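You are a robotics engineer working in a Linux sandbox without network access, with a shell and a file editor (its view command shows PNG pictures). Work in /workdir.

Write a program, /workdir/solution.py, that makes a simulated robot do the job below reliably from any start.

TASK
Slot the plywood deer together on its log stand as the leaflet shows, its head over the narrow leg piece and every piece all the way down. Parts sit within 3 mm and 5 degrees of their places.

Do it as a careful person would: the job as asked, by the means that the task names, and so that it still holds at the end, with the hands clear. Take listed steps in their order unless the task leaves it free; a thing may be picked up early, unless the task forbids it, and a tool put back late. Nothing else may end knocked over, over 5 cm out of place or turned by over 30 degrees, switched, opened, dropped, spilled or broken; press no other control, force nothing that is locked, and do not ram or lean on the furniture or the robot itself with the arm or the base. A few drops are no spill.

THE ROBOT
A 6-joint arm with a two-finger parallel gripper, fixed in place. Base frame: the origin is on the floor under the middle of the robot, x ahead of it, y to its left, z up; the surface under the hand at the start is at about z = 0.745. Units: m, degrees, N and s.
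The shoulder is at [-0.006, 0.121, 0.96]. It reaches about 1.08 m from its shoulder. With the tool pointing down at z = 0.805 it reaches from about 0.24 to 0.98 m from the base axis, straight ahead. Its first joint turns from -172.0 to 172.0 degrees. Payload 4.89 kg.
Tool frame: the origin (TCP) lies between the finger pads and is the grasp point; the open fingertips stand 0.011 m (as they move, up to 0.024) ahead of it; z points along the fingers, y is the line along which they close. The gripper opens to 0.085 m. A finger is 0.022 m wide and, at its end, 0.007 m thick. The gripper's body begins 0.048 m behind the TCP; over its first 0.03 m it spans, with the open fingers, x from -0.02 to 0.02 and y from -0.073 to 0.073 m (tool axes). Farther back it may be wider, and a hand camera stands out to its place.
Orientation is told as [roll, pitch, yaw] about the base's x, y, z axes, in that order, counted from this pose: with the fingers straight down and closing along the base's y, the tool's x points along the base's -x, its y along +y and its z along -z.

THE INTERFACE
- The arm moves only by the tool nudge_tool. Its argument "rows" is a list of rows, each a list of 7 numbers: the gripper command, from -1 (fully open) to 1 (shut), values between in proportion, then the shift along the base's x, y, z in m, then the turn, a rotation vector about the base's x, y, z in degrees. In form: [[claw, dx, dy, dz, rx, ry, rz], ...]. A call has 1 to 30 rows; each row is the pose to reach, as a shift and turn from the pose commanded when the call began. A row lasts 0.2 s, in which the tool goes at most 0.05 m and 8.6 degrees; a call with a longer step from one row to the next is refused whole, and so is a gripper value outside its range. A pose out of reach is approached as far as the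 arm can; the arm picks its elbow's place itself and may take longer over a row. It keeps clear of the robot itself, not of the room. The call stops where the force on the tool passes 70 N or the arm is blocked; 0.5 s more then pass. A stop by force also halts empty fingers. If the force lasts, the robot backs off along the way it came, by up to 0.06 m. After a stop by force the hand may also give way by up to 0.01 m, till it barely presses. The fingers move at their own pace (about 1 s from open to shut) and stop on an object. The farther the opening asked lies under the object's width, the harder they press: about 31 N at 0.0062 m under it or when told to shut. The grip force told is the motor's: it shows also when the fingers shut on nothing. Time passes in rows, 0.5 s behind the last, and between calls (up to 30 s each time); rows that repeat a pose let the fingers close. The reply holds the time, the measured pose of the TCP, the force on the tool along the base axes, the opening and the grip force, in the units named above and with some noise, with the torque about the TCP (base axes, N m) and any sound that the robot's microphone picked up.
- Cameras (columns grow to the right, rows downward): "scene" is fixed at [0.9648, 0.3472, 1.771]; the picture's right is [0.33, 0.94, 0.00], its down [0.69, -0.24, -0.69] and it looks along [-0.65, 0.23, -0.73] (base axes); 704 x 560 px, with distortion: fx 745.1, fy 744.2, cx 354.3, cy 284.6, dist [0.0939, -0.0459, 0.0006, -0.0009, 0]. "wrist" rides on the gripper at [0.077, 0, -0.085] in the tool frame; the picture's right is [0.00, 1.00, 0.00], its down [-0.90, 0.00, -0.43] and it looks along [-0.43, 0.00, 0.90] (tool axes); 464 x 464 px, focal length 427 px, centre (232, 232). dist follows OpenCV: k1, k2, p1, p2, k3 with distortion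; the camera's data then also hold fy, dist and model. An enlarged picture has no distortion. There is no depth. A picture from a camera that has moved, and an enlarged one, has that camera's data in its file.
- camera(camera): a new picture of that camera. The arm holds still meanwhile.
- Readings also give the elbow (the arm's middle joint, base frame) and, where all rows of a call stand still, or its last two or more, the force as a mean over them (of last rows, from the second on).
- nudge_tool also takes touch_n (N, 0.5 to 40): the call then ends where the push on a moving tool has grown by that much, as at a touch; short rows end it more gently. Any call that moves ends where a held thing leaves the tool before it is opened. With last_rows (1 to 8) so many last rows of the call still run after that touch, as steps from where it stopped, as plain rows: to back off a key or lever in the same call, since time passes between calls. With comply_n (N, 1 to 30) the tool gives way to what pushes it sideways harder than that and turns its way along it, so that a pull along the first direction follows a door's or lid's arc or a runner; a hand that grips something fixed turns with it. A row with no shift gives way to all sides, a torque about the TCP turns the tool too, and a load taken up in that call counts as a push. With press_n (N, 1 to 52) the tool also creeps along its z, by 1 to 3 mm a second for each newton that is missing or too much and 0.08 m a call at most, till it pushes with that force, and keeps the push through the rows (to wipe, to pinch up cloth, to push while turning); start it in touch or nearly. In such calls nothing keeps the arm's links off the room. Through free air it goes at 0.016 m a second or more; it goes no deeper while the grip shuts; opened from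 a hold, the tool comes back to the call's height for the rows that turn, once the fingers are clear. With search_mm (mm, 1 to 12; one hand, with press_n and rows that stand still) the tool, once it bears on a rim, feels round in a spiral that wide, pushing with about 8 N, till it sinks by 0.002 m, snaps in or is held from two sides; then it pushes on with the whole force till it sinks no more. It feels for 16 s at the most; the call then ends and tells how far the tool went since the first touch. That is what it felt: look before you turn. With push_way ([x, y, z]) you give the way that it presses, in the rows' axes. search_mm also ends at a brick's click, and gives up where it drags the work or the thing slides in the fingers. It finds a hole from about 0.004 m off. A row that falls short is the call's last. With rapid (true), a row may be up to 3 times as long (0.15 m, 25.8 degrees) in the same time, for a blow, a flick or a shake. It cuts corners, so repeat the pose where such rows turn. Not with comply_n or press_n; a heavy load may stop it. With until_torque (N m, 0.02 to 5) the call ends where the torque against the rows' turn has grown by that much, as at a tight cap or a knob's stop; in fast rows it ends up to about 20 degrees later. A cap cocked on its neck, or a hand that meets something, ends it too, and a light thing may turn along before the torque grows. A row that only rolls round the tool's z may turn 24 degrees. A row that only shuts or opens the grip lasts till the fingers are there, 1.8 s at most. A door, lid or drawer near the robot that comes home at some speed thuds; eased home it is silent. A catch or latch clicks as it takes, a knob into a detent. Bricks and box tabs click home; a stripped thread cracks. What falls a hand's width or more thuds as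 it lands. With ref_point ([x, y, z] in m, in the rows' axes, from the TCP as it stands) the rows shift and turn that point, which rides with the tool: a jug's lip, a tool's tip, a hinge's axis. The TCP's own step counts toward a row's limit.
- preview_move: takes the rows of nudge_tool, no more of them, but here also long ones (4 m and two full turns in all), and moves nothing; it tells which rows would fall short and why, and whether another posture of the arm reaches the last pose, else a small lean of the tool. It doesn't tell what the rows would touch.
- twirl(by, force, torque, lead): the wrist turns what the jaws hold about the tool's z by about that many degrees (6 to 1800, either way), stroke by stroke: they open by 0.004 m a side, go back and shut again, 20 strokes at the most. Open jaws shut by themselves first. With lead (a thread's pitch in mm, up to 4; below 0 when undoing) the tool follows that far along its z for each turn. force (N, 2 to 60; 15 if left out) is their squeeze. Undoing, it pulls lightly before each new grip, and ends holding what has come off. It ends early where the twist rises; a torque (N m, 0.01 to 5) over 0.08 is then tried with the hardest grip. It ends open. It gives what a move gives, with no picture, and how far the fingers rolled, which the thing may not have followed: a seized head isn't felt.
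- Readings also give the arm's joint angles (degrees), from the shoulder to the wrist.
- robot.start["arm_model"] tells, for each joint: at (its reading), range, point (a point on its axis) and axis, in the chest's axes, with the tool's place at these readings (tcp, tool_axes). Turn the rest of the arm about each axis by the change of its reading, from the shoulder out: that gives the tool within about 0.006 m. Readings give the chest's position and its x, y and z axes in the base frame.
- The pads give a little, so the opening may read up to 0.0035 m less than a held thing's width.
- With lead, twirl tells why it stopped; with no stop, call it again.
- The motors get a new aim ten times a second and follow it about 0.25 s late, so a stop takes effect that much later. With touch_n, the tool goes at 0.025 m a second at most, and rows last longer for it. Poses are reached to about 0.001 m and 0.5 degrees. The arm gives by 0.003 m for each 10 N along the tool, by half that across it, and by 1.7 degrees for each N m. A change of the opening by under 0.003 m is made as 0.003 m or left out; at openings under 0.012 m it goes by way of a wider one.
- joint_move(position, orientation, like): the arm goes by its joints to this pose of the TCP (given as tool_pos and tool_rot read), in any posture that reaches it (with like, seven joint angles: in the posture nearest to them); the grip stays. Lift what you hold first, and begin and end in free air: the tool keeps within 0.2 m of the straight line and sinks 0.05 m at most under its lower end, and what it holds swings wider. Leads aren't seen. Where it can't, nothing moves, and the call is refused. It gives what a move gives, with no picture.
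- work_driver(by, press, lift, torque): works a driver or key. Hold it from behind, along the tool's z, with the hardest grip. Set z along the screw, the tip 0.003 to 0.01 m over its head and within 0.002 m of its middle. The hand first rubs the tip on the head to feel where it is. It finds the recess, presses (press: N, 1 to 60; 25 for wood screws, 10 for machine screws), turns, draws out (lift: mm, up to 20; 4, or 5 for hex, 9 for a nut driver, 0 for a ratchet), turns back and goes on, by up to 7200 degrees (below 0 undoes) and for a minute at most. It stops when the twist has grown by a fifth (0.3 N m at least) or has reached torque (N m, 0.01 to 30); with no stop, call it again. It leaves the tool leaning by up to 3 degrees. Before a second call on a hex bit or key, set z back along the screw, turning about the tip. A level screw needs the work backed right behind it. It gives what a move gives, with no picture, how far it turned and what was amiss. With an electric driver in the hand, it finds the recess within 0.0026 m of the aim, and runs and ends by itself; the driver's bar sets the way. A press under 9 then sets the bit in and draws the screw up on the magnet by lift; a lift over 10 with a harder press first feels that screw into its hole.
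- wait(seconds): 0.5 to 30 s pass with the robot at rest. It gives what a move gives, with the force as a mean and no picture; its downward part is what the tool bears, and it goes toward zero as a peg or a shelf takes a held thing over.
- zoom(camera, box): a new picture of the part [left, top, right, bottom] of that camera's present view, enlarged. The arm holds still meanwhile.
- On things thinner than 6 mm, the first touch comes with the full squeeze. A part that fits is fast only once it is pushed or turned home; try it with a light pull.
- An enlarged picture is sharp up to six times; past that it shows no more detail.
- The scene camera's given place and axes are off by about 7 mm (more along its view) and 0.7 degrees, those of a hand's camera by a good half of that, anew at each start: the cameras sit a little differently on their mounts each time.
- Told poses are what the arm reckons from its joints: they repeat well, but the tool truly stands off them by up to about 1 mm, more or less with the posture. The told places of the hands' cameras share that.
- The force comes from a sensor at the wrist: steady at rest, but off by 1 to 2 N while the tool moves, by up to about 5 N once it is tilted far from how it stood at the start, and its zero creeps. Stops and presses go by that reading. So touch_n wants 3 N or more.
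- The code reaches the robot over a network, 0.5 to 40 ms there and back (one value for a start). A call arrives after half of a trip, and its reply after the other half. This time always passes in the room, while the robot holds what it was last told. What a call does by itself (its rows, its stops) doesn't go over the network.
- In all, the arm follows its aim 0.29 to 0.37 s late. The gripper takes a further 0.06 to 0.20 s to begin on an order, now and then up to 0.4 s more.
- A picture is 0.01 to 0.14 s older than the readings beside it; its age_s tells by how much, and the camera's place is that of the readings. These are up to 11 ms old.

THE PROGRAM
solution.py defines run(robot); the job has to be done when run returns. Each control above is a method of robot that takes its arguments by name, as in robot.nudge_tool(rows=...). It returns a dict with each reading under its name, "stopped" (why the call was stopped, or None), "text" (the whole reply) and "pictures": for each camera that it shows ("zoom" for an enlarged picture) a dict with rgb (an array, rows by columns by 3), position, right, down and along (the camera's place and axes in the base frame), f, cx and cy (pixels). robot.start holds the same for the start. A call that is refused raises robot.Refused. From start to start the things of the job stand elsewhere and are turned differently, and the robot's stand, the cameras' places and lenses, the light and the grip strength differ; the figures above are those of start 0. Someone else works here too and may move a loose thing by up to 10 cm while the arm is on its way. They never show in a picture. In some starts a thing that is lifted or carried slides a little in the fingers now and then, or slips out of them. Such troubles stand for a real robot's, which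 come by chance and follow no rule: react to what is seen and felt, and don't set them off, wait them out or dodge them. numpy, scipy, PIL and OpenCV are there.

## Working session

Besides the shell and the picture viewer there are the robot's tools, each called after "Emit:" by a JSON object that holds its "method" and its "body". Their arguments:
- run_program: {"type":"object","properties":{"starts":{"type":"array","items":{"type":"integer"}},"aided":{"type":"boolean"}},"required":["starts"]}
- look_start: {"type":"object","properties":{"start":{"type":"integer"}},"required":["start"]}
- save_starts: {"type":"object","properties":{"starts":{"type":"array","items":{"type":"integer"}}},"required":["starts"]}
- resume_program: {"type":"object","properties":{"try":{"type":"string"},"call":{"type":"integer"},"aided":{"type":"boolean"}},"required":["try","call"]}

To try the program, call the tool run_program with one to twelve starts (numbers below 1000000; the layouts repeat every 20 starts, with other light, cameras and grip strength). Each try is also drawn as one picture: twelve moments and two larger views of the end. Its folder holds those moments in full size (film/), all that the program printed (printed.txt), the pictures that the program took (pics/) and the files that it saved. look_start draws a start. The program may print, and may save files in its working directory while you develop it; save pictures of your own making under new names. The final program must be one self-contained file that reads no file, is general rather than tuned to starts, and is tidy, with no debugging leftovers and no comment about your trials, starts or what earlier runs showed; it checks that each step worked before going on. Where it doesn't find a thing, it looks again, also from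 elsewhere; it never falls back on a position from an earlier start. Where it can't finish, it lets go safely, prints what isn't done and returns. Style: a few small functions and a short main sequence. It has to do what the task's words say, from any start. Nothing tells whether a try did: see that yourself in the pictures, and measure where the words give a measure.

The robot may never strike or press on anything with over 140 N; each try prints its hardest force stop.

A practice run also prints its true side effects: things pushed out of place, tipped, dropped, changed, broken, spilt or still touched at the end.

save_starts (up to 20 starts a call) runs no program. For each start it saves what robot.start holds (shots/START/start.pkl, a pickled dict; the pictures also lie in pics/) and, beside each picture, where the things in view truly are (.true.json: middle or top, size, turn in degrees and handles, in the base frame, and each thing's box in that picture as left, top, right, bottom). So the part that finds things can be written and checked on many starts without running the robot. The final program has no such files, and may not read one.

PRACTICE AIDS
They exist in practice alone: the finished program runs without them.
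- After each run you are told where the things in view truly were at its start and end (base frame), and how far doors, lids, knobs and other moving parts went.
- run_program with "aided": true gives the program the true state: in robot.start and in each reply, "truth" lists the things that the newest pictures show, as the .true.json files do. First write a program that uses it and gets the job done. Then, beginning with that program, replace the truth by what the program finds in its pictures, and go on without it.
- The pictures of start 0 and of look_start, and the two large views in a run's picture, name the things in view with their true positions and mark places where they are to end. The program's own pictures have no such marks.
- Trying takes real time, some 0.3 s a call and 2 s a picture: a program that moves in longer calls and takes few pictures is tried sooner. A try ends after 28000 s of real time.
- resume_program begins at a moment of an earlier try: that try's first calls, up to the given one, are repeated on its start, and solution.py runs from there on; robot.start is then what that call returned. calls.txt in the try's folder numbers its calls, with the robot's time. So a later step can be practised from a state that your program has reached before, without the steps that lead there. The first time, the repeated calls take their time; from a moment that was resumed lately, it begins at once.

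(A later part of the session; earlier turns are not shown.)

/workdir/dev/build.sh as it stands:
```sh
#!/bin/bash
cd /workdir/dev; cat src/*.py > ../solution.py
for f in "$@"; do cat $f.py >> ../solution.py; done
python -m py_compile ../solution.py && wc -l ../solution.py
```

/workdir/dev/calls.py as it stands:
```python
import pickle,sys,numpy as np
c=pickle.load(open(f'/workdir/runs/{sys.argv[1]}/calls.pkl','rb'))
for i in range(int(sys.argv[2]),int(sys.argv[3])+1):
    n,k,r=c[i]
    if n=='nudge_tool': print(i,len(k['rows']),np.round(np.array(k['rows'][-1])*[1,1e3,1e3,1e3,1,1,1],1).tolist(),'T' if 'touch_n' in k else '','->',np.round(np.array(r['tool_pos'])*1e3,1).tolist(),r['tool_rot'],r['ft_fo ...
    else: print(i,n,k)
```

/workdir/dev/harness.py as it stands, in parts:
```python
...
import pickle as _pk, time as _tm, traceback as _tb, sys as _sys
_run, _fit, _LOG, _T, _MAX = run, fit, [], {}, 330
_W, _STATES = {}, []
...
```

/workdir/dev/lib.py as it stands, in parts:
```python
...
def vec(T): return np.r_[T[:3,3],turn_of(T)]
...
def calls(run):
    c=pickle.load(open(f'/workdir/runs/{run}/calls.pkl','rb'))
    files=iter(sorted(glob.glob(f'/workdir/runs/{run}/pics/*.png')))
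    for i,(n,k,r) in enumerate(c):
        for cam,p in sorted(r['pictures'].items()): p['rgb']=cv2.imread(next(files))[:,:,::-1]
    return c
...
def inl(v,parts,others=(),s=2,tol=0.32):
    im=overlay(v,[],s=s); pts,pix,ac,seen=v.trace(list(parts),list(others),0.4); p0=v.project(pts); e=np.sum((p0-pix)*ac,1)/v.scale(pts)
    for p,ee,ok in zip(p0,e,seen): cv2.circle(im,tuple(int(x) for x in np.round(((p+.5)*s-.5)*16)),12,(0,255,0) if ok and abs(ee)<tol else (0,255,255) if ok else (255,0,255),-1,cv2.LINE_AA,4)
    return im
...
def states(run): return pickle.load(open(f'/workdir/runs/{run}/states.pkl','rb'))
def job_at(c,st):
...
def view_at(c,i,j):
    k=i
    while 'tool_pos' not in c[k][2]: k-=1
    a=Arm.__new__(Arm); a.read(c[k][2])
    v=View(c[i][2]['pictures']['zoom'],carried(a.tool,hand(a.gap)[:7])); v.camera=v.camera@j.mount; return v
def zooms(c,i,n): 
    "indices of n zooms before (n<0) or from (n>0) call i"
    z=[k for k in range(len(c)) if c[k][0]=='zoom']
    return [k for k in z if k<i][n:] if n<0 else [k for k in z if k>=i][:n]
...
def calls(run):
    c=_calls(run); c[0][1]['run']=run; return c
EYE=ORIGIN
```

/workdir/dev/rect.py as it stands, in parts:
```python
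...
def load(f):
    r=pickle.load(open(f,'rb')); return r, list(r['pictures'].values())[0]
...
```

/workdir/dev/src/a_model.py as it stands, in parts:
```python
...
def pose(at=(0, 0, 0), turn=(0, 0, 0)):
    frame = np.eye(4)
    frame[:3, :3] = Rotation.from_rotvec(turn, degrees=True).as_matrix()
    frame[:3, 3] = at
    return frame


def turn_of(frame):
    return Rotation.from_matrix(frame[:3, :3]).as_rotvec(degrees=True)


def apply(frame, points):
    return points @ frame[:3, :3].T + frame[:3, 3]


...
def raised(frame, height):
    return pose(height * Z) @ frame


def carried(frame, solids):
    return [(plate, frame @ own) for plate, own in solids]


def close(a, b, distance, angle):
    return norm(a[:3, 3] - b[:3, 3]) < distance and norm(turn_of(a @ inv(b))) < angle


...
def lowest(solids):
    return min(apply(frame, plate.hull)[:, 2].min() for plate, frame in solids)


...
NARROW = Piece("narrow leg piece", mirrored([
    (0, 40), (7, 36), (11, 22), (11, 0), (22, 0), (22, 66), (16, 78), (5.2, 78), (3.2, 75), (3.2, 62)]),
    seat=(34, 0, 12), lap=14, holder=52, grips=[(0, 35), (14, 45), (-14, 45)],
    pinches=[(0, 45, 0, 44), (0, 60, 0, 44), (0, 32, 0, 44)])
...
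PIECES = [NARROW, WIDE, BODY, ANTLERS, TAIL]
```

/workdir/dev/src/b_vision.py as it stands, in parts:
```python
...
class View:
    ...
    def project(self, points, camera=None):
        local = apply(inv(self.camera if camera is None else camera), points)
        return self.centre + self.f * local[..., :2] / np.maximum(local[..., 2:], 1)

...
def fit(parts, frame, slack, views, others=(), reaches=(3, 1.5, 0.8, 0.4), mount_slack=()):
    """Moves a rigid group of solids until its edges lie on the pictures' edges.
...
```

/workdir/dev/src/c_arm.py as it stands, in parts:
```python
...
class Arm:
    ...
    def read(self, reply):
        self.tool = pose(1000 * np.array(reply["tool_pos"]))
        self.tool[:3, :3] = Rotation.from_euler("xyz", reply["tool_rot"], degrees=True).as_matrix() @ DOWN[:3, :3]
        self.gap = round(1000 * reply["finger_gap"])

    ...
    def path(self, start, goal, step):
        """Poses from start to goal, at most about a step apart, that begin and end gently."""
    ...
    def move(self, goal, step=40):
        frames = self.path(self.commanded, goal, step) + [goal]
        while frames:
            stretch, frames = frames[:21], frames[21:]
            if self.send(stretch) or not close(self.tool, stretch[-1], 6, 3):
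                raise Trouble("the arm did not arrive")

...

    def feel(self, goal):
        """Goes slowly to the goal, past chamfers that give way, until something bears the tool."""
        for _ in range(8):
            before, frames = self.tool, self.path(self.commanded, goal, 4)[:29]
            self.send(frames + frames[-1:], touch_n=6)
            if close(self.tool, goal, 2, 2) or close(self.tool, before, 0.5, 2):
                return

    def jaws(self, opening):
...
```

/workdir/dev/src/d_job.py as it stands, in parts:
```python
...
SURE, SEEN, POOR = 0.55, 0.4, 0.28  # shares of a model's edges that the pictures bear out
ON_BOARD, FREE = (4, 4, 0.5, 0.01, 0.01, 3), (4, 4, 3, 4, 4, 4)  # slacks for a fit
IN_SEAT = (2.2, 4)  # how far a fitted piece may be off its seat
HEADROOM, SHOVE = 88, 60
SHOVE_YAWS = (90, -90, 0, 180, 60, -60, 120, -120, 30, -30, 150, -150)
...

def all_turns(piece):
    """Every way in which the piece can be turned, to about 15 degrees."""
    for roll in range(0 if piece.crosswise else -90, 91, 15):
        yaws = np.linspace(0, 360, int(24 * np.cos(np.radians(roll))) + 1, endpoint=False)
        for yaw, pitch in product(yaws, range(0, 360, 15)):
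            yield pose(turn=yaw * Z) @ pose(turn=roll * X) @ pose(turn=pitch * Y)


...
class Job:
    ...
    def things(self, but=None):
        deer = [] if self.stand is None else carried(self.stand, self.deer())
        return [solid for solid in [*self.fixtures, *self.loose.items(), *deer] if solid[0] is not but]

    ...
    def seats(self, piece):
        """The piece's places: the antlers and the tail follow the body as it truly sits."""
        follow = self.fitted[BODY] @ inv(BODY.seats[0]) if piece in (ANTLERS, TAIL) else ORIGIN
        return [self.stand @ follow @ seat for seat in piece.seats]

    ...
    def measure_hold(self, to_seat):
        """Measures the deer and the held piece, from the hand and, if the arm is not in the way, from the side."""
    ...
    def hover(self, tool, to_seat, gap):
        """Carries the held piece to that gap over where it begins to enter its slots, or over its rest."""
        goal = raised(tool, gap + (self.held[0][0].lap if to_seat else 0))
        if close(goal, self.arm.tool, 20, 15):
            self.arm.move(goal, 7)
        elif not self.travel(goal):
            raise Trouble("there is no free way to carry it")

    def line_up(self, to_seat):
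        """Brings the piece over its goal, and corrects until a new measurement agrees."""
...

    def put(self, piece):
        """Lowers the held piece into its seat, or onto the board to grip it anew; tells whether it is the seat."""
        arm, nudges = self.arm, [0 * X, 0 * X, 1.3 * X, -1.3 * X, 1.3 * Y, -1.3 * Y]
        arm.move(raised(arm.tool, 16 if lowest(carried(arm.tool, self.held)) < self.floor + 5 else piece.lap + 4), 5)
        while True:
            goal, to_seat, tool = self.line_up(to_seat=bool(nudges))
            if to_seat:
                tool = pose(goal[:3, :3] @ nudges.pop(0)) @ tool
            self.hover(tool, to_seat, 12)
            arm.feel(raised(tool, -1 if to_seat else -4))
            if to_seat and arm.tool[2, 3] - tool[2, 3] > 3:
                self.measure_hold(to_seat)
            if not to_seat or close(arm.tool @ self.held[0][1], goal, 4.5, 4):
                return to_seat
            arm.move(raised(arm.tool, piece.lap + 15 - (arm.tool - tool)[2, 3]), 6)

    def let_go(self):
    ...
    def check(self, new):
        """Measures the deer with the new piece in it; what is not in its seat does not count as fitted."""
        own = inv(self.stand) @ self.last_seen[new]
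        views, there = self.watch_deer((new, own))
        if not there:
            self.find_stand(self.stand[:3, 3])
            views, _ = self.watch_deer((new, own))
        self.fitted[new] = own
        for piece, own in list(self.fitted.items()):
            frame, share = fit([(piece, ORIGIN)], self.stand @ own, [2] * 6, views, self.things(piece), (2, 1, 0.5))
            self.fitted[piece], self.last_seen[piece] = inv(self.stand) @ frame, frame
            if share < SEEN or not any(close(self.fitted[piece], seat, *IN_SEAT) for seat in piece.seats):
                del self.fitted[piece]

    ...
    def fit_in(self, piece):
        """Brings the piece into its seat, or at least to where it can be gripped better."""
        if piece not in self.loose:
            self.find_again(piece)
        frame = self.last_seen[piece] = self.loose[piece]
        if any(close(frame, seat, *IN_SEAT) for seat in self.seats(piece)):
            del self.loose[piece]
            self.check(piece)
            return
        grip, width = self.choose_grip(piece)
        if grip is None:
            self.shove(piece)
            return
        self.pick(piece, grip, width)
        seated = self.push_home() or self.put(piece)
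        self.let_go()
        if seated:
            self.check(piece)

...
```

View /tmp/m.png

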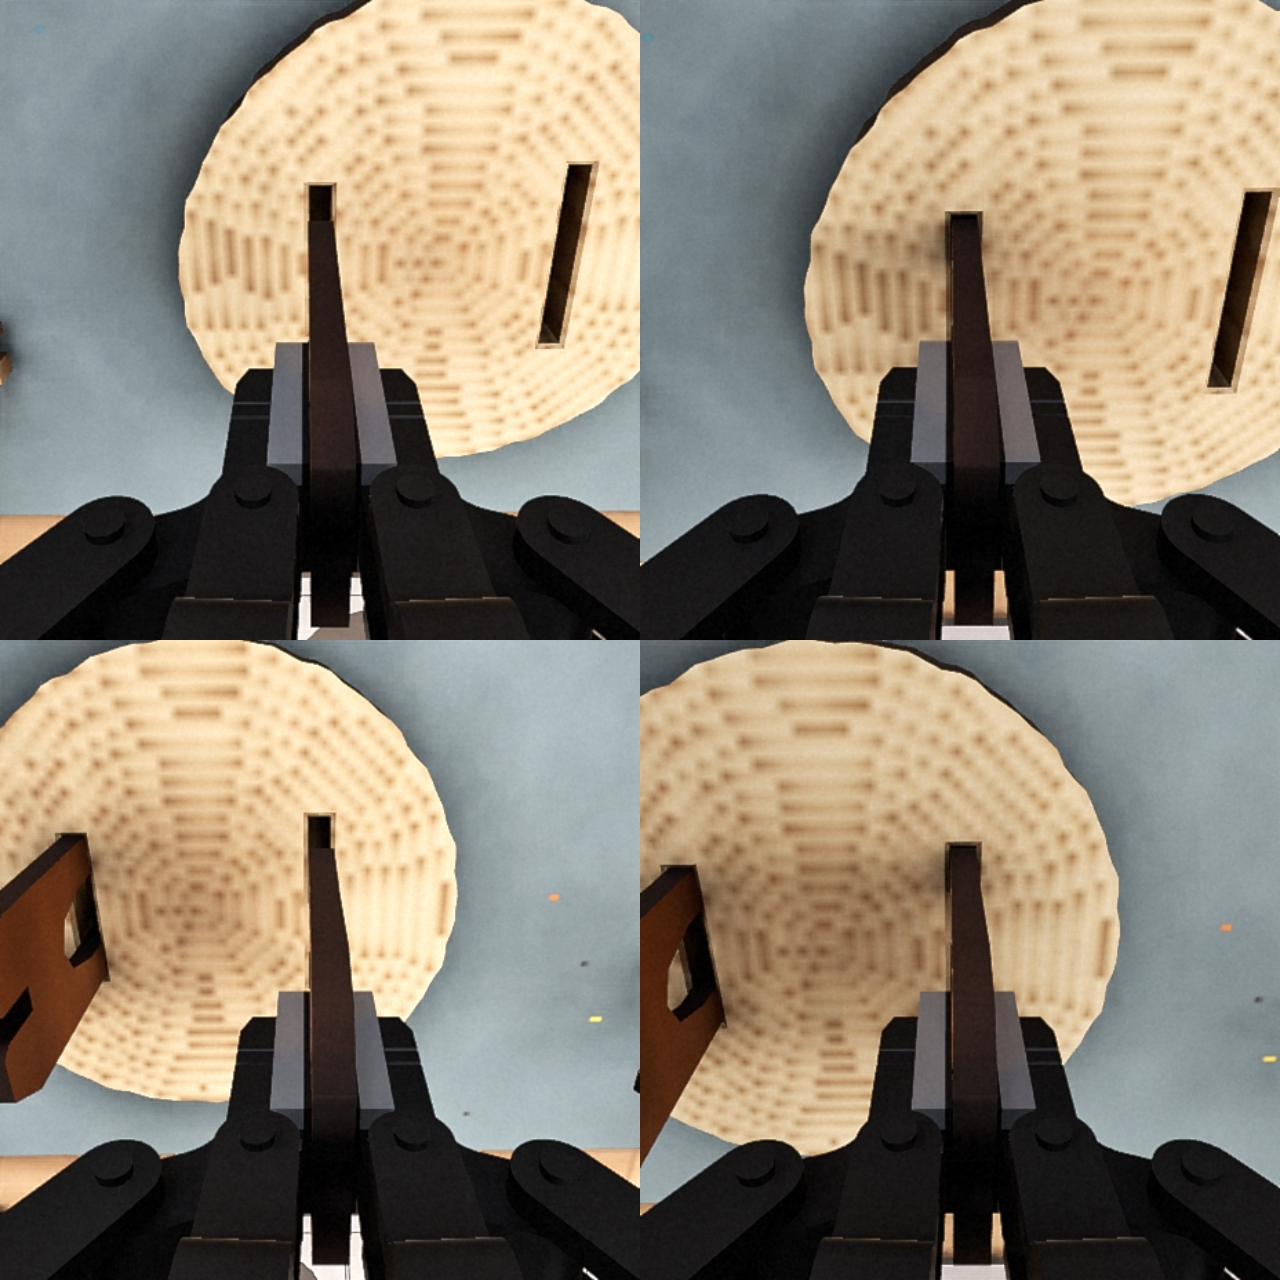

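```bash
cd /workdir; python - <<'E'
import pickle
c=pickle.load(open('/workdir/runs/027_start77/calls.pkl','rb'))
for i in (58,59,60,290,291): print(i,c[i][2]['stopped'])
E
python dev/calls.py 027_start77 54 60; sed -n 55,60p runs/027_start77/calls.txt | cut -c1-150
for r in 027_start75 027_start76 027_start78 027_start79 027_start63; do python - $r <<'E'
import pickle,sys
c=pickle.load(open(f'/workdir/runs/{sys.argv[1]}/calls.pkl','rb'))
print(sys.argv[1],[(i,round(r['tool_pos'][2]*1e3,1),bool(r['stopped'])) for i,(n,k,r) in enumerate(c) if 'touch_n' in k and k['rows'][0][0]>0.99])
E
done
cat > solution.py <<'E'
import numpy as np
def run(robot):
    def show(tag, r): print(tag, np.round(np.array(r['tool_pos'])*1e3,1), r['tool_rot'], r['ft_force'], (r['stopped'] or '')[:150])
    def go(dz, n, **k):
        r = robot.nudge_tool(rows=[[1,0,0,dz*(i+1)/n/1000,0,0,0] for i in range(n)], **k); return r
    z0 = robot.start['tool_pos'][2]*1e3; show('start', robot.start)
    r = robot.start
    for touch in (6, 6, 10, 15, 20):
        z = r['tool_pos'][2]*1e3
        r = go(824-z, max(2,int((z-824)/2.5)), touch_n=touch); show(f'touch {touch}', r)
        if r['tool_pos'][2] < 0.827: break
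E
```

```text
58 stopped in row 8: the force on the tool changed by as much as was asked; the commanded pose now lies on the row's line, as far along as the tool got
59 stopped in row 4: the force on the tool changed by as much as was asked; the commanded pose now lies on the row's line, as far along as the tool got
60 stopped in row 4: the force on the tool changed by as much as was asked; the commanded pose now lies on the row's line, as far along as the tool got
290 stopped in row 8: the force on the tool changed by as much as was asked; the commanded pose now lies on the row's line, as far along as the tool got
291 stopped in row 4: the force on the tool changed by as much as was asked; the commanded pose now lies on the row's line, as far along as the tool got
54 5 [1.0, 0.3, 0.0, -59.9, -0.1, -0.0, -0.1]  -> [384.1, 679.8, 860.7] [0.1, -0.1, 89.6] [-0.3, -0.4, 0.1] 5.9  []
55 zoom {'camera': 'wrist', 'box': [37, 50, 450, 463]}
56 zoom {'camera': 'scene', 'box': [267, 270, 424, 427]}
57 4 [1.0, -0.9, -0.1, -9.9, -0.1, -0.1, -0.2]  -> [383.2, 680.1, 851.4] [-0.3, 0.3, 89.6] [0.2, -0.4, 0.0] 5.9  []
58 12 [1.0, 0.0, -0.1, -27.1, 0.1, 0.1, -0.0] T -> [383.4, 680.3, 838.0] [-0.3, 0.2, 89.6] [-0.1, 0.4, 0.6] 5.9 stopped in row 8: th []
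59 7 [1.0, -0.0, -0.5, -14.1, 0.2, 0.3, -0.1] T -> [383.7, 679.9, 837.8] [0.1, -0.1, 89.6] [0.0, 0.0, 0.4] 5.9 stopped in row 4: th []
60 7 [1.0, -0.3, -0.1, -13.9, -0.1, -0.1, -0.1] T -> [383.7, 679.8, 837.6] [0.1, -0.1, 89.6] [0.5, -0.2, 0.3] 5.9 stopped in row 4: th []
55 118.2 s zoom
56 118.2 s zoom
57 120.6 s nudge_tool
58 122.7 s nudge_tool
59 124.0 s nudge_tool
60 125.2 s nudge_tool
027_start75 [(59, 825.7, False), (82, 824.9, False), (103, 850.1, False), (124, 913.7, False), (146, 870.2, False)]
027_start76 [(61, 828.6, False), (83, 824.8, False), (104, 849.4, False), (126, 912.4, False), (148, 870.0, False)]
027_start78 [(59, 836.2, True), (60, 824.8, False), (83, 824.8, True), (104, 850.1, False), (126, 912.3, False), (149, 869.7, False)]
027_start79 [(58, 826.7, False), (81, 837.4, True), (82, 837.2, True), (90, 837.2, True), (91, 825.6, False), (112, 850.3, False), (133, 914.0, False), (155, 871.2, False)]
027_start63 [(62, 830.1, False), (84, 835.6, True), (85, 824.5, False), (106, 848.6, False), (128, 912.5, False), (151, 870.8, False)]
```

Emit:
{"method": "resume_program", "body": {"try": "027_start77", "call": 57}}

```text
start 77: the program ran to its end; ended at 128 s after 5 calls; force stops 0; side effects: deer fore is still touched; picture: runs/028_start77/film.png
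truly, at the start (base frame, m): narrow leg piece middle [0.18, 0.615, 0.793], turned 0.0 degrees; wide leg piece middle [0.52, 0.72, 0.793], turned 0.0 degrees; deer body middle [0.15, 0.72, 0.791], turned 0.0 degrees; antler piece middle [0.585, 0.615, 0.784], turned 0.0 degrees; deer tail middle [0.49, 0.595, 0.773], turned 0.0 degrees; deer kit board middle [0.35, 0.645, 0.754], turned 0.0 degrees; slotted log stand middle [0.35, 0.679, 0.767], turned 0.0 degrees
truly, at the end (base frame, m): narrow leg piece middle [0.385, 0.679, 0.812], turned -90.0 degrees; wide leg piece middle [0.52, 0.72, 0.793], turned 0.0 degrees; deer body middle [0.15, 0.72, 0.791], turned 0.0 degrees; slotted log stand middle [0.351, 0.684, 0.767], turned 0.0 degrees; deer kit board middle [0.35, 0.645, 0.754], turned 0.0 degrees; deer leaflet middle [0.405, 0.935, 0.878], turned 0.0 degrees
start [383.2 680.  851.5] [-0.3, 0.3, 89.6] [0.2, -0.4, 0.0] 
touch 6 [383.4 680.4 838.2] [-0.3, 0.2, 89.6] [-0.2, -0.2, 0.5] stopped in row 8: the force on the tool changed by as much as was asked; the commanded pose now lies on the row's line, as far along as the tool got
touch 6 [383.4 680.2 838. ] [-0.3, 0.3, 89.6] [-0.1, 0.1, 0.8] stopped in row 3: the force on the tool changed by as much as was asked; the commanded pose now lies on the row's line, as far along as the tool got
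touch 10 [383.6 679.9 837.5] [-0.3, 0.3, 89.6] [-0.2, -0.5, 0.3] stopped in row 4: the force on the tool changed by as much as was asked; the commanded pose now lies on the row's line, as far along as the tool got
touch 15 [383.5 679.9 836. ] [-0.2, 0.2, 89.7] [0.0, -0.7, 0.4] stopped in row 5: the force on the tool changed by as much as was asked; the commanded pose now lies on the row's line, as far along as the tool got
touch 20 [383.9 679.2 830.8] [-0.3, -0.1, 89.7] [-0.5, -6.5, 11.6]
```

```bash
cd /workdir; ls runs/028_start77/film runs/028_start77/pics | head -30; python - <<'E'
import cv2
im=cv2.imread('/workdir/runs/028_start77/film.png'); print(im.shape); cv2.imwrite('/tmp/m.png',cv2.resize(im[600:,700:1220],None,fx=2,fy=2,interpolation=cv2.INTER_CUBIC))
E
```

```text
runs/028_start77/film:
00_0s.png
01_12s.png
02_20s.png
03_32s.png
04_49s.png
05_60s.png
06_75s.png
07_82s.png
08_100s.png
09_112s.png
10_118s.png
11_128s.png
(1000, 1280, 3)ls: cannot access 'runs/028_start77/pics': No such file or directory
```

View /tmp/m.png

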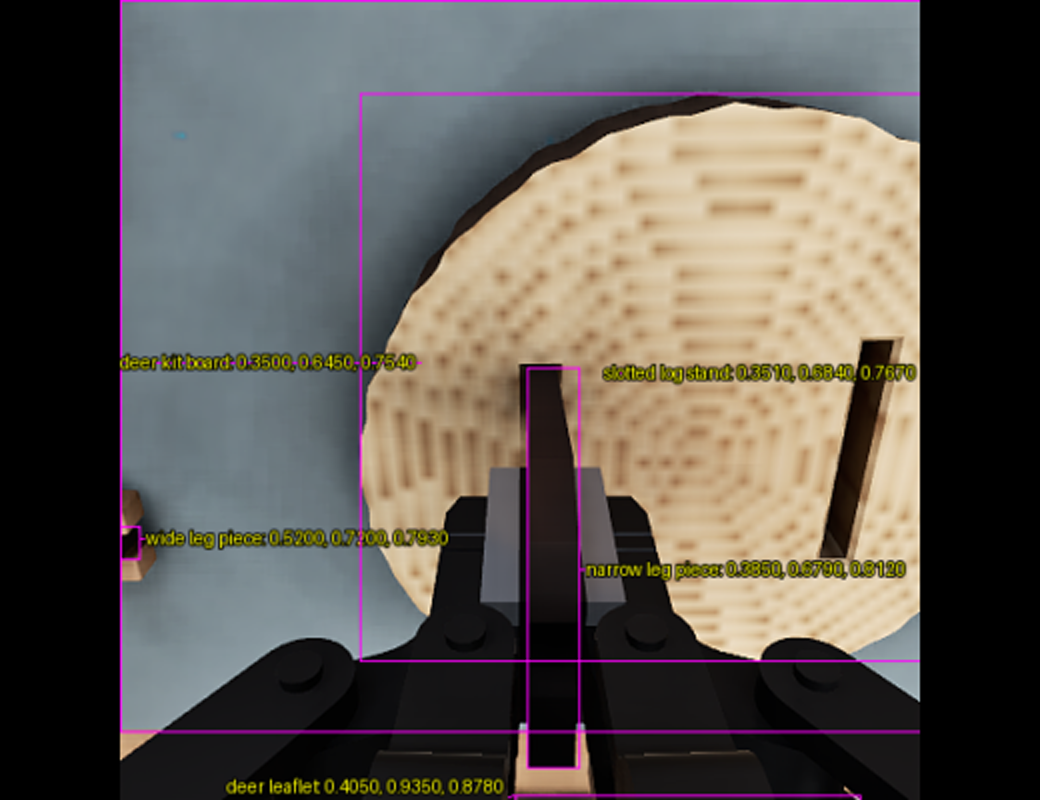

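```bash
cd /workdir; cat > solution.py <<'E'
import numpy as np
def run(robot):
    st = {'r': robot.start}
    def pos(): return np.array(st['r']['tool_pos'])*1e3
    def send(pts, **k):
        p = pos(); st['r'] = robot.nudge_tool(rows=[[1,*((np.array(q)-p)/1000),0,0,0] for q in pts], **k); return st['r']
    def line(q, step=3):
        p = pos(); n = int(np.linalg.norm(q-p)/step)+1; return [p+(q-p)*(i+1)/n for i in range(n)]+[q]
    def truth():
        T = {t['name']: t for t in robot.camera(camera='wrist')['truth']}
        return [(np.round(np.array(T[k].get('middle'))*1e3,1).tolist(), T[k].get('turn', T[k].get('turned'))) for k in T if 'stand' in k or 'narrow' in k]
    home = pos(); print(truth())
    for off in ((0,0,0),(0,1,0),(0,-2.5,0),(1.2,0,0),(-1.2,0,0)):
        top = home+off; send(line(top))
        r = send(line(top*(1,1,0)+(0,0,824)), touch_n=6); z1 = pos()[2]; t0 = r['time']
        if z1 > 830:
            r = send([pos()]*3, press_n=8, search_mm=3)
        print(off, round(z1,1), '->', pos().round(1), r['ft_force'], round(r['time']-t0,1), (r['stopped'] or '')[:110], truth())
        send(line(pos()*(1,1,0)+(0,0,home[2])))
    print(r['text'][-400:])
E
```

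```text
(no output)
```

Emit:
{"method": "resume_program", "body": {"try": "027_start77", "call": 57, "aided": true}}

```text
start 77: the program crashed; ended at 121 s after 1 calls; force stops 0; side effects: deer fore is still touched; picture: runs/029_start77/film.png
truly, at the start (base frame, m): narrow leg piece middle [0.18, 0.615, 0.793], turned 0.0 degrees; wide leg piece middle [0.52, 0.72, 0.793], turned 0.0 degrees; deer body middle [0.15, 0.72, 0.791], turned 0.0 degrees; antler piece middle [0.585, 0.615, 0.784], turned 0.0 degrees; deer tail middle [0.49, 0.595, 0.773], turned 0.0 degrees; deer kit board middle [0.35, 0.645, 0.754], turned 0.0 degrees; slotted log stand middle [0.35, 0.679, 0.767], turned 0.0 degrees
truly, at the end (base frame, m): narrow leg piece middle [0.384, 0.681, 0.831], turned -90.0 degrees; wide leg piece middle [0.52, 0.72, 0.793], turned 0.0 degrees; deer body middle [0.15, 0.72, 0.791], turned 0.0 degrees; slotted log stand middle [0.35, 0.679, 0.767], turned 0.0 degrees; deer kit board middle [0.35, 0.645, 0.754], turned 0.0 degrees; deer leaflet middle [0.405, 0.935, 0.878], turned 0.0 degrees
Traceback (most recent call last):
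  File "solution.py", line 12, in run
    home = pos(); print(truth())
                        ~~~~~^^
  File "solution.py", line 11, in truth
    return [(np.round(np.array(T[k].get('middle'))*1e3,1).tolist(), T[k].get('turn', T[k].get('turned'))) for k in T if 'stand' in k or 'narrow' in k]
                      ~~~~~~~~~~~~~~~~~~~~~~~~~~~~^~~~
TypeError: unsupported operand type(s) for *: 'NoneType' and 'float'
```

```bash
cd /workdir; python -c "
import json;d=json.load(open('shots/0/pics/000_scene.true.json'));print(str(d)[:420])"; sed -i "s/return \[(np.round.*/return [[v for k2, v in T[k].items() if 'middle' in k2 or 'top' in k2] for k in T if 'stand' in k or 'narrow' in k]/" solution.py
```

```text
{'time_s': 0.0, 'things': [{'name': 'narrow leg piece', 'centre': [0.03, 0.665, 0.793], 'size': [0.044, 0.006, 0.078], 'yaw': 0.0, 'tilt': 0, 'foot_top_z': [0.754, 0.832], 'box': [346, 240, 357, 283]}, {'name': 'wide leg piece', 'centre': [0.37, 0.77, 0.793], 'size': [0.058, 0.006, 0.078], 'yaw': 0.0, 'tilt': 0, 'foot_top_z': [0.754, 0.832], 'box': [471, 362, 494, 413]}, {'name': 'deer body', 'centre': [0.0, 0.77, 0.
```

Emit:
{"method": "resume_program", "body": {"try": "027_start77", "call": 57, "aided": true}}

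```text
start 77: the program ran to its end; ended at 171 s after 26 calls; force stops 0; side effects: deer fore is still touched; picture: runs/030_start77/film.png
truly, at the start (base frame, m): narrow leg piece middle [0.18, 0.615, 0.793], turned 0.0 degrees; wide leg piece middle [0.52, 0.72, 0.793], turned 0.0 degrees; deer body middle [0.15, 0.72, 0.791], turned 0.0 degrees; antler piece middle [0.585, 0.615, 0.784], turned 0.0 degrees; deer tail middle [0.49, 0.595, 0.773], turned 0.0 degrees; deer kit board middle [0.35, 0.645, 0.754], turned 0.0 degrees; slotted log stand middle [0.35, 0.679, 0.767], turned 0.0 degrees
truly, at the end (base frame, m): narrow leg piece middle [0.386, 0.681, 0.831], turned -90.0 degrees; wide leg piece middle [0.52, 0.72, 0.793], turned 0.0 degrees; deer body middle [0.15, 0.72, 0.791], turned 0.0 degrees; slotted log stand middle [0.351, 0.68, 0.767], turned 0.0 degrees; deer kit board middle [0.35, 0.645, 0.754], turned 0.0 degrees; deer leaflet middle [0.405, 0.935, 0.878], turned 0.0 degrees
[[[0.792, 0.87]], [[0.754, 0.78]]]
(0, 0, 0) 838.2 -> [383.2 679.5 825.3] [0.3, 0.1, 1.0] 3.8 stopped in row 3: it sank and bears again, or is held from two sides; the commanded pose is now the measured o [[[0.766, 0.844]], [[0.754, 0.78]]]
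(0, 1, 0) 838.8 -> [384.2 680.2 825.4] [0.0, 0.1, 1.2] 5.5 stopped in row 3: it sank and bears again, or is held from two sides; the commanded pose is now the measured o [[[0.766, 0.844]], [[0.754, 0.78]]]
(0, -2.5, 0) 839.4 -> [384.2 679.1 825.5] [-0.1, 0.1, 1.1] 3.9 stopped in row 3: it sank and bears again, or is held from two sides; the commanded pose is now the measured o [[[0.766, 0.844]], [[0.754, 0.78]]]
(1.2, 0, 0) 838.3 -> [384.7 679.5 825.1] [0.0, -0.1, 1.0] 3.6 stopped in row 3: it sank and bears again, or is held from two sides; the commanded pose is now the measured o [[[0.766, 0.844]], [[0.754, 0.78]]]
(-1.2, 0, 0) 839.1 -> [384.8 679.7 825.3] [-0.2, -0.3, 1.1] 5.5 stopped in row 3: it sank and bears again, or is held from two sides; the commanded pose is now the measured o [[[0.766, 0.844]], [[0.754, 0.78]]]
0.0, 74.3, 119.2, 90.0, -35.4]
elbow: [0.2297, 0.2479, 1.26]
joints allow a turn about the tool's z of: [210.0, -140.0]
the tool went since the first touch: [0.0024, -0.0007, -0.014]
chest position: [0.0001, 0.0001, 0.9598]
chest axes: [[1.0, 0.0, 0.0], [0.0, 1.0, 0.0], [0.0, 0.0, 1.0]]
stopped in row 3: it sank and bears again, or is held from two sides; the commanded pose is now the measured one
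```

```bash
cd /workdir; cat > /tmp/a.py <<'E'
exec(open('/workdir/dev/lib.py').read())
run='027_start68'; c=calls(run); st=[s for s in states(run) if s[0]==114][0]; j=job_at(c,st)
V=[view_at(c,k,j) for k in zooms(c,118,2)]
f=pose((334.2,679.2,765.7),(-0.2,-0.1,90.9)); ims=[]
for slack,reach in (([0.3]*6,(1,0.5)),([1]*6,(1,0.5)),([1]*6,(2,1,0.5)),([2]*6,(2,1,0.5))):
    g,s=fit([(NARROW,EYE)],f,slack,V,j.things(NARROW),reach); print(slack[0],reach,vec(g),round(s,2))
    if slack[0]!=1:
      for v in V:
        im=inl(v,[(NARROW,g)],j.things(NARROW),s=3); p=(v.project(apply(f,NARROW.middle))*3).astype(int); ims.append(im[max(p[1]-300,0):p[1]+300,max(p[0]-300,0):p[0]+300])
show(ims,cols=4,h=480)
E
python /tmp/a.py
```

```text
0.3 (1, 0.5) [334.02 679.38 765.69  -0.24   0.01  90.84] 0.59
1 (1, 0.5) [333.94 679.37 765.7   -0.2    0.07  90.87] 0.59
1 (2, 1, 0.5) [334.21 679.51 765.68  -0.28  -0.18  90.79] 0.61
2 (2, 1, 0.5) [335.87 680.53 765.61  -0.65  -1.75  90.88] 0.68
```

View /tmp/m.png

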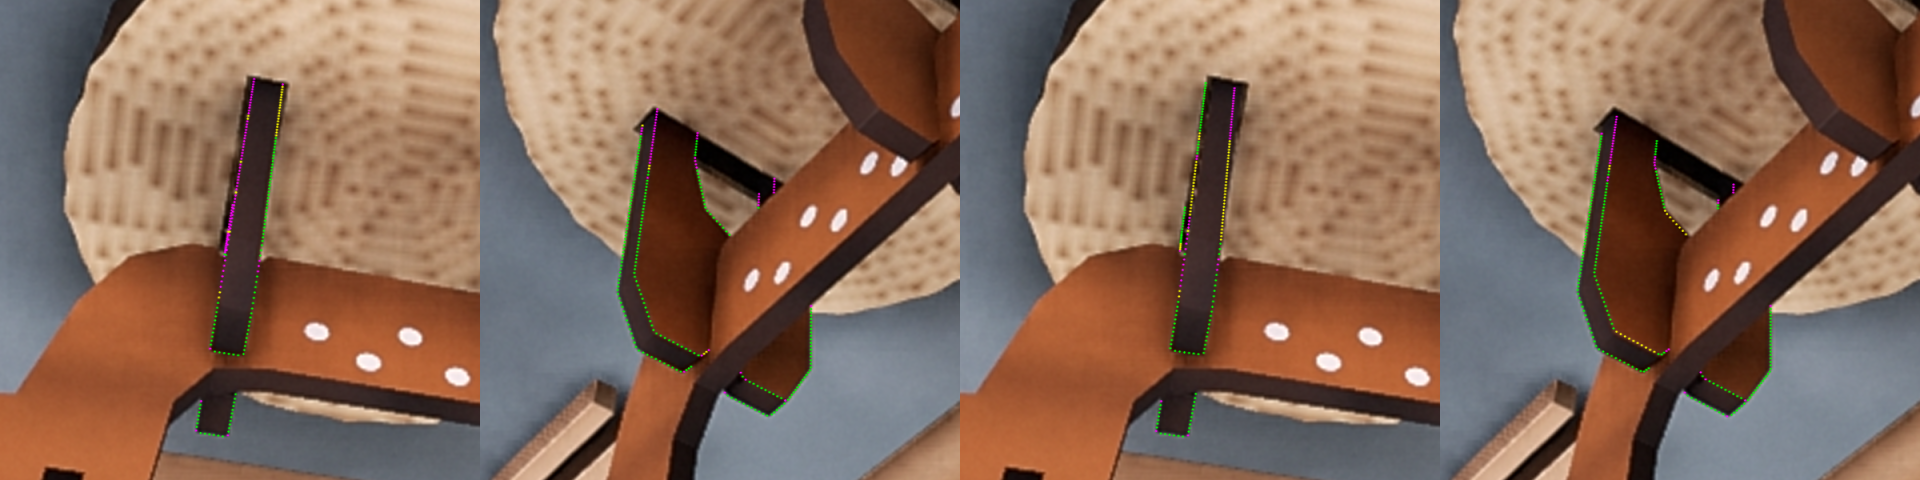

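```bash
cd /workdir; cat > /tmp/a.py <<'E'
exec(open('/workdir/dev/lib.py').read())
import re
R={p.name[:6]:[] for p in PIECES}; P={p.name[:6]:p for p in PIECES}
for f in glob.glob('/workdir/runs/02[2567]_*/log.txt'):
    L=open(f).read().split('\n'); mode=0
    for l in L:
        if l.startswith('['):
            mode = 1 if 'check' in l else (2 if mode==1 and 'watch_deer' in l else 0); continue
        m=re.match(r'\s+fit (.*)x(\d) v2 ([\d.]+) \(([^)]*)\)',l)
        if not m or mode<2: continue
        v=[float(x) for x in m.group(4).split()]; T=pose(v[:3],v[3:])
        if mode==2: stand=T; mode=3; continue
        p=P[m.group(1)]; own=inv(stand)@T
        e=min(((norm(apply(own,p.middle)-apply(s,p.middle)),norm(turn_of(own@inv(s))),float(m.group(3)),f[14:25]) for s in p.seats),key=lambda x:x[1])
        R[p.name[:6]].append(e)
for k,v in R.items():
    a=np.array([x[:3] for x in v]); print(k,len(a),'dist',np.percentile(a[:,0],[50,90,99,100]),'ang',np.percentile(a[:,1],[50,90,99,100]),'share',np.percentile(a[:,2],[0,1,10,50]))
    print('   ',[(round(x[0],1),round(x[1],1),x[2],x[3]) for x in v if x[0]>1.8 or x[1]>3 or x[2]<0.45][:8])
E
python /tmp/a.py | sed 's/np.float64//g'
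```

```text
narrow 133 dist [0.56 1.21 1.42 1.51] ang [0.44 1.54 1.69 1.7 ] share [0.54 0.54 0.64 0.74]
    []
wide l 106 dist [0.41 0.8  1.62 1.67] ang [0.3  0.54 0.7  0.75] share [0.67 0.68 0.71 0.8 ]
    []
body 81 dist [0.5  0.85 1.2  1.25] ang [0.28 0.57 0.71 0.75] share [0.53 0.55 0.74 0.83]
    []
antler 55 dist [0.63 1.05 1.13 1.16] ang [0.31 0.63 0.94 1.19] share [0.58 0.6  0.68 0.74]
    []
tail 29 dist [0.65 1.03 1.18 1.18] ang [0.52 1.16 1.33 1.35] share [0.66 0.66 0.67 0.74]
    []
```

```bash
cd /workdir; cat > /tmp/ed.py <<'E'
def edit(name, pairs):
    p='/workdir/dev/src/'+name; s=open(p).read()
    for a,b in pairs:
        assert s.count(a)==1,(name,a,s.count(a))
        s=s.replace(a,b)
    open(p,'w').write(s)
E
python - <<'E'
exec(open('/tmp/ed.py').read())
edit('c_arm.py',[
('''    def feel(self, goal):
        """Goes slowly to the goal, past chamfers that give way, until something bears the tool."""
        for _ in range(8):
            before, frames = self.tool, self.path(self.commanded, goal, 4)[:29]
            self.send(frames + frames[-1:], touch_n=6)
            if close(self.tool, goal, 2, 2) or close(self.tool, before, 0.5, 2):
                return
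''','''    def touch(self, goal):
        """Goes slowly towards the goal, as far as the first touch."""
        frames = self.path(self.commanded, goal, 4)[:29]
        self.send(frames + frames[-1:], touch_n=6)

    def feel(self, goal):
        """Goes slowly to the goal, past whatever gives way, until something bears the tool."""
        for _ in range(8):
            before = self.tool
            self.touch(goal)
            if close(self.tool, goal, 2, 2) or close(self.tool, before, 0.5, 2):
                return

    def feel_round(self):
        """Feels round on a rim until the held thing sinks in, and pushes it down."""
        self.send([self.commanded] * 3, press_n=8, search_mm=3, push_way=[0, 0, -1])
        self.commanded = self.tool
''')])
edit('d_job.py',[
('''IN_SEAT = (2.2, 4)  # how far a fitted piece may be off its seat
''',''),
('''def all_turns(piece):''','''def sits(piece, frame, seats):
    """Whether the piece is all the way down in one of the seats."""
    return any(close(frame @ pose(piece.middle), seat @ pose(piece.middle), 2.2, 3) for seat in seats)


def all_turns(piece):'''),
('''            if share < SEEN or not any(close(self.fitted[piece], seat, *IN_SEAT) for seat in piece.seats):''',
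 '''            if share < SEEN or not sits(piece, self.fitted[piece], piece.seats):'''),
('''        if any(close(frame, seat, *IN_SEAT) for seat in self.seats(piece)):
            del self.loose[piece]
            self.check(piece)
            return
''','''        if sits(piece, frame, self.seats(piece)):
            self.fitted[piece] = inv(self.stand) @ self.loose.pop(piece)
            return
'''),
('''    def put(self, piece):
        """Lowers the held piece into its seat, or onto the board to grip it anew; tells whether it is the seat."""
        arm, nudges = self.arm, [0 * X, 0 * X, 1.3 * X, -1.3 * X, 1.3 * Y, -1.3 * Y]
        arm.move(raised(arm.tool, 16 if lowest(carried(arm.tool, self.held)) < self.floor + 5 else piece.lap + 4), 5)
        while True:
            goal, to_seat, tool = self.line_up(to_seat=bool(nudges))
            if to_seat:
                tool = pose(goal[:3, :3] @ nudges.pop(0)) @ tool
            self.hover(tool, to_seat, 12)
            arm.feel(raised(tool, -1 if to_seat else -4))
            if to_seat and arm.tool[2, 3] - tool[2, 3] > 3:
                self.measure_hold(to_seat)
            if not to_seat or close(arm.tool @ self.held[0][1], goal, 4.5, 4):
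                return to_seat
            arm.move(raised(arm.tool, piece.lap + 15 - (arm.tool - tool)[2, 3]), 6)
''','''    def slot_in(self, seat, tool):
        """Lowers the held piece into its slots, feeling round if it catches; tells whether it went down."""
        arm = self.arm
        arm.touch(raised(tool, -1))
        if (arm.tool - tool)[2, 3] > 1.5:
            arm.feel_round()
        if (arm.tool - tool)[2, 3] > 3:
            self.measure_hold(to_seat=True)
        return close(arm.tool @ self.held[0][1], seat, 5, 4)

    def put(self, piece):
        """Brings the held piece into its seat, or onto the board to grip it anew; tells whether it is the seat."""
        arm = self.arm
        arm.move(raised(arm.tool, 16 if lowest(carried(arm.tool, self.held)) < self.floor + 5 else piece.lap + 4), 5)
        for wish in (True, True, True, False):
            goal, to_seat, tool = self.line_up(to_seat=wish)
            self.hover(tool, to_seat, 12)
            if not to_seat:
                break
            if self.slot_in(goal, tool):
                return True
            arm.move(raised(arm.tool, piece.lap + 15 - (arm.tool - tool)[2, 3]), 6)
        arm.feel(raised(tool, -4))
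        return False
'''),
])
E
sed -i 's/_MAX = run, fit, \[\], {}, 330/_MAX = run, fit, [], {}, 450/' dev/harness.py; dev/build.sh harness
```

```text
1177 ../solution.py
```

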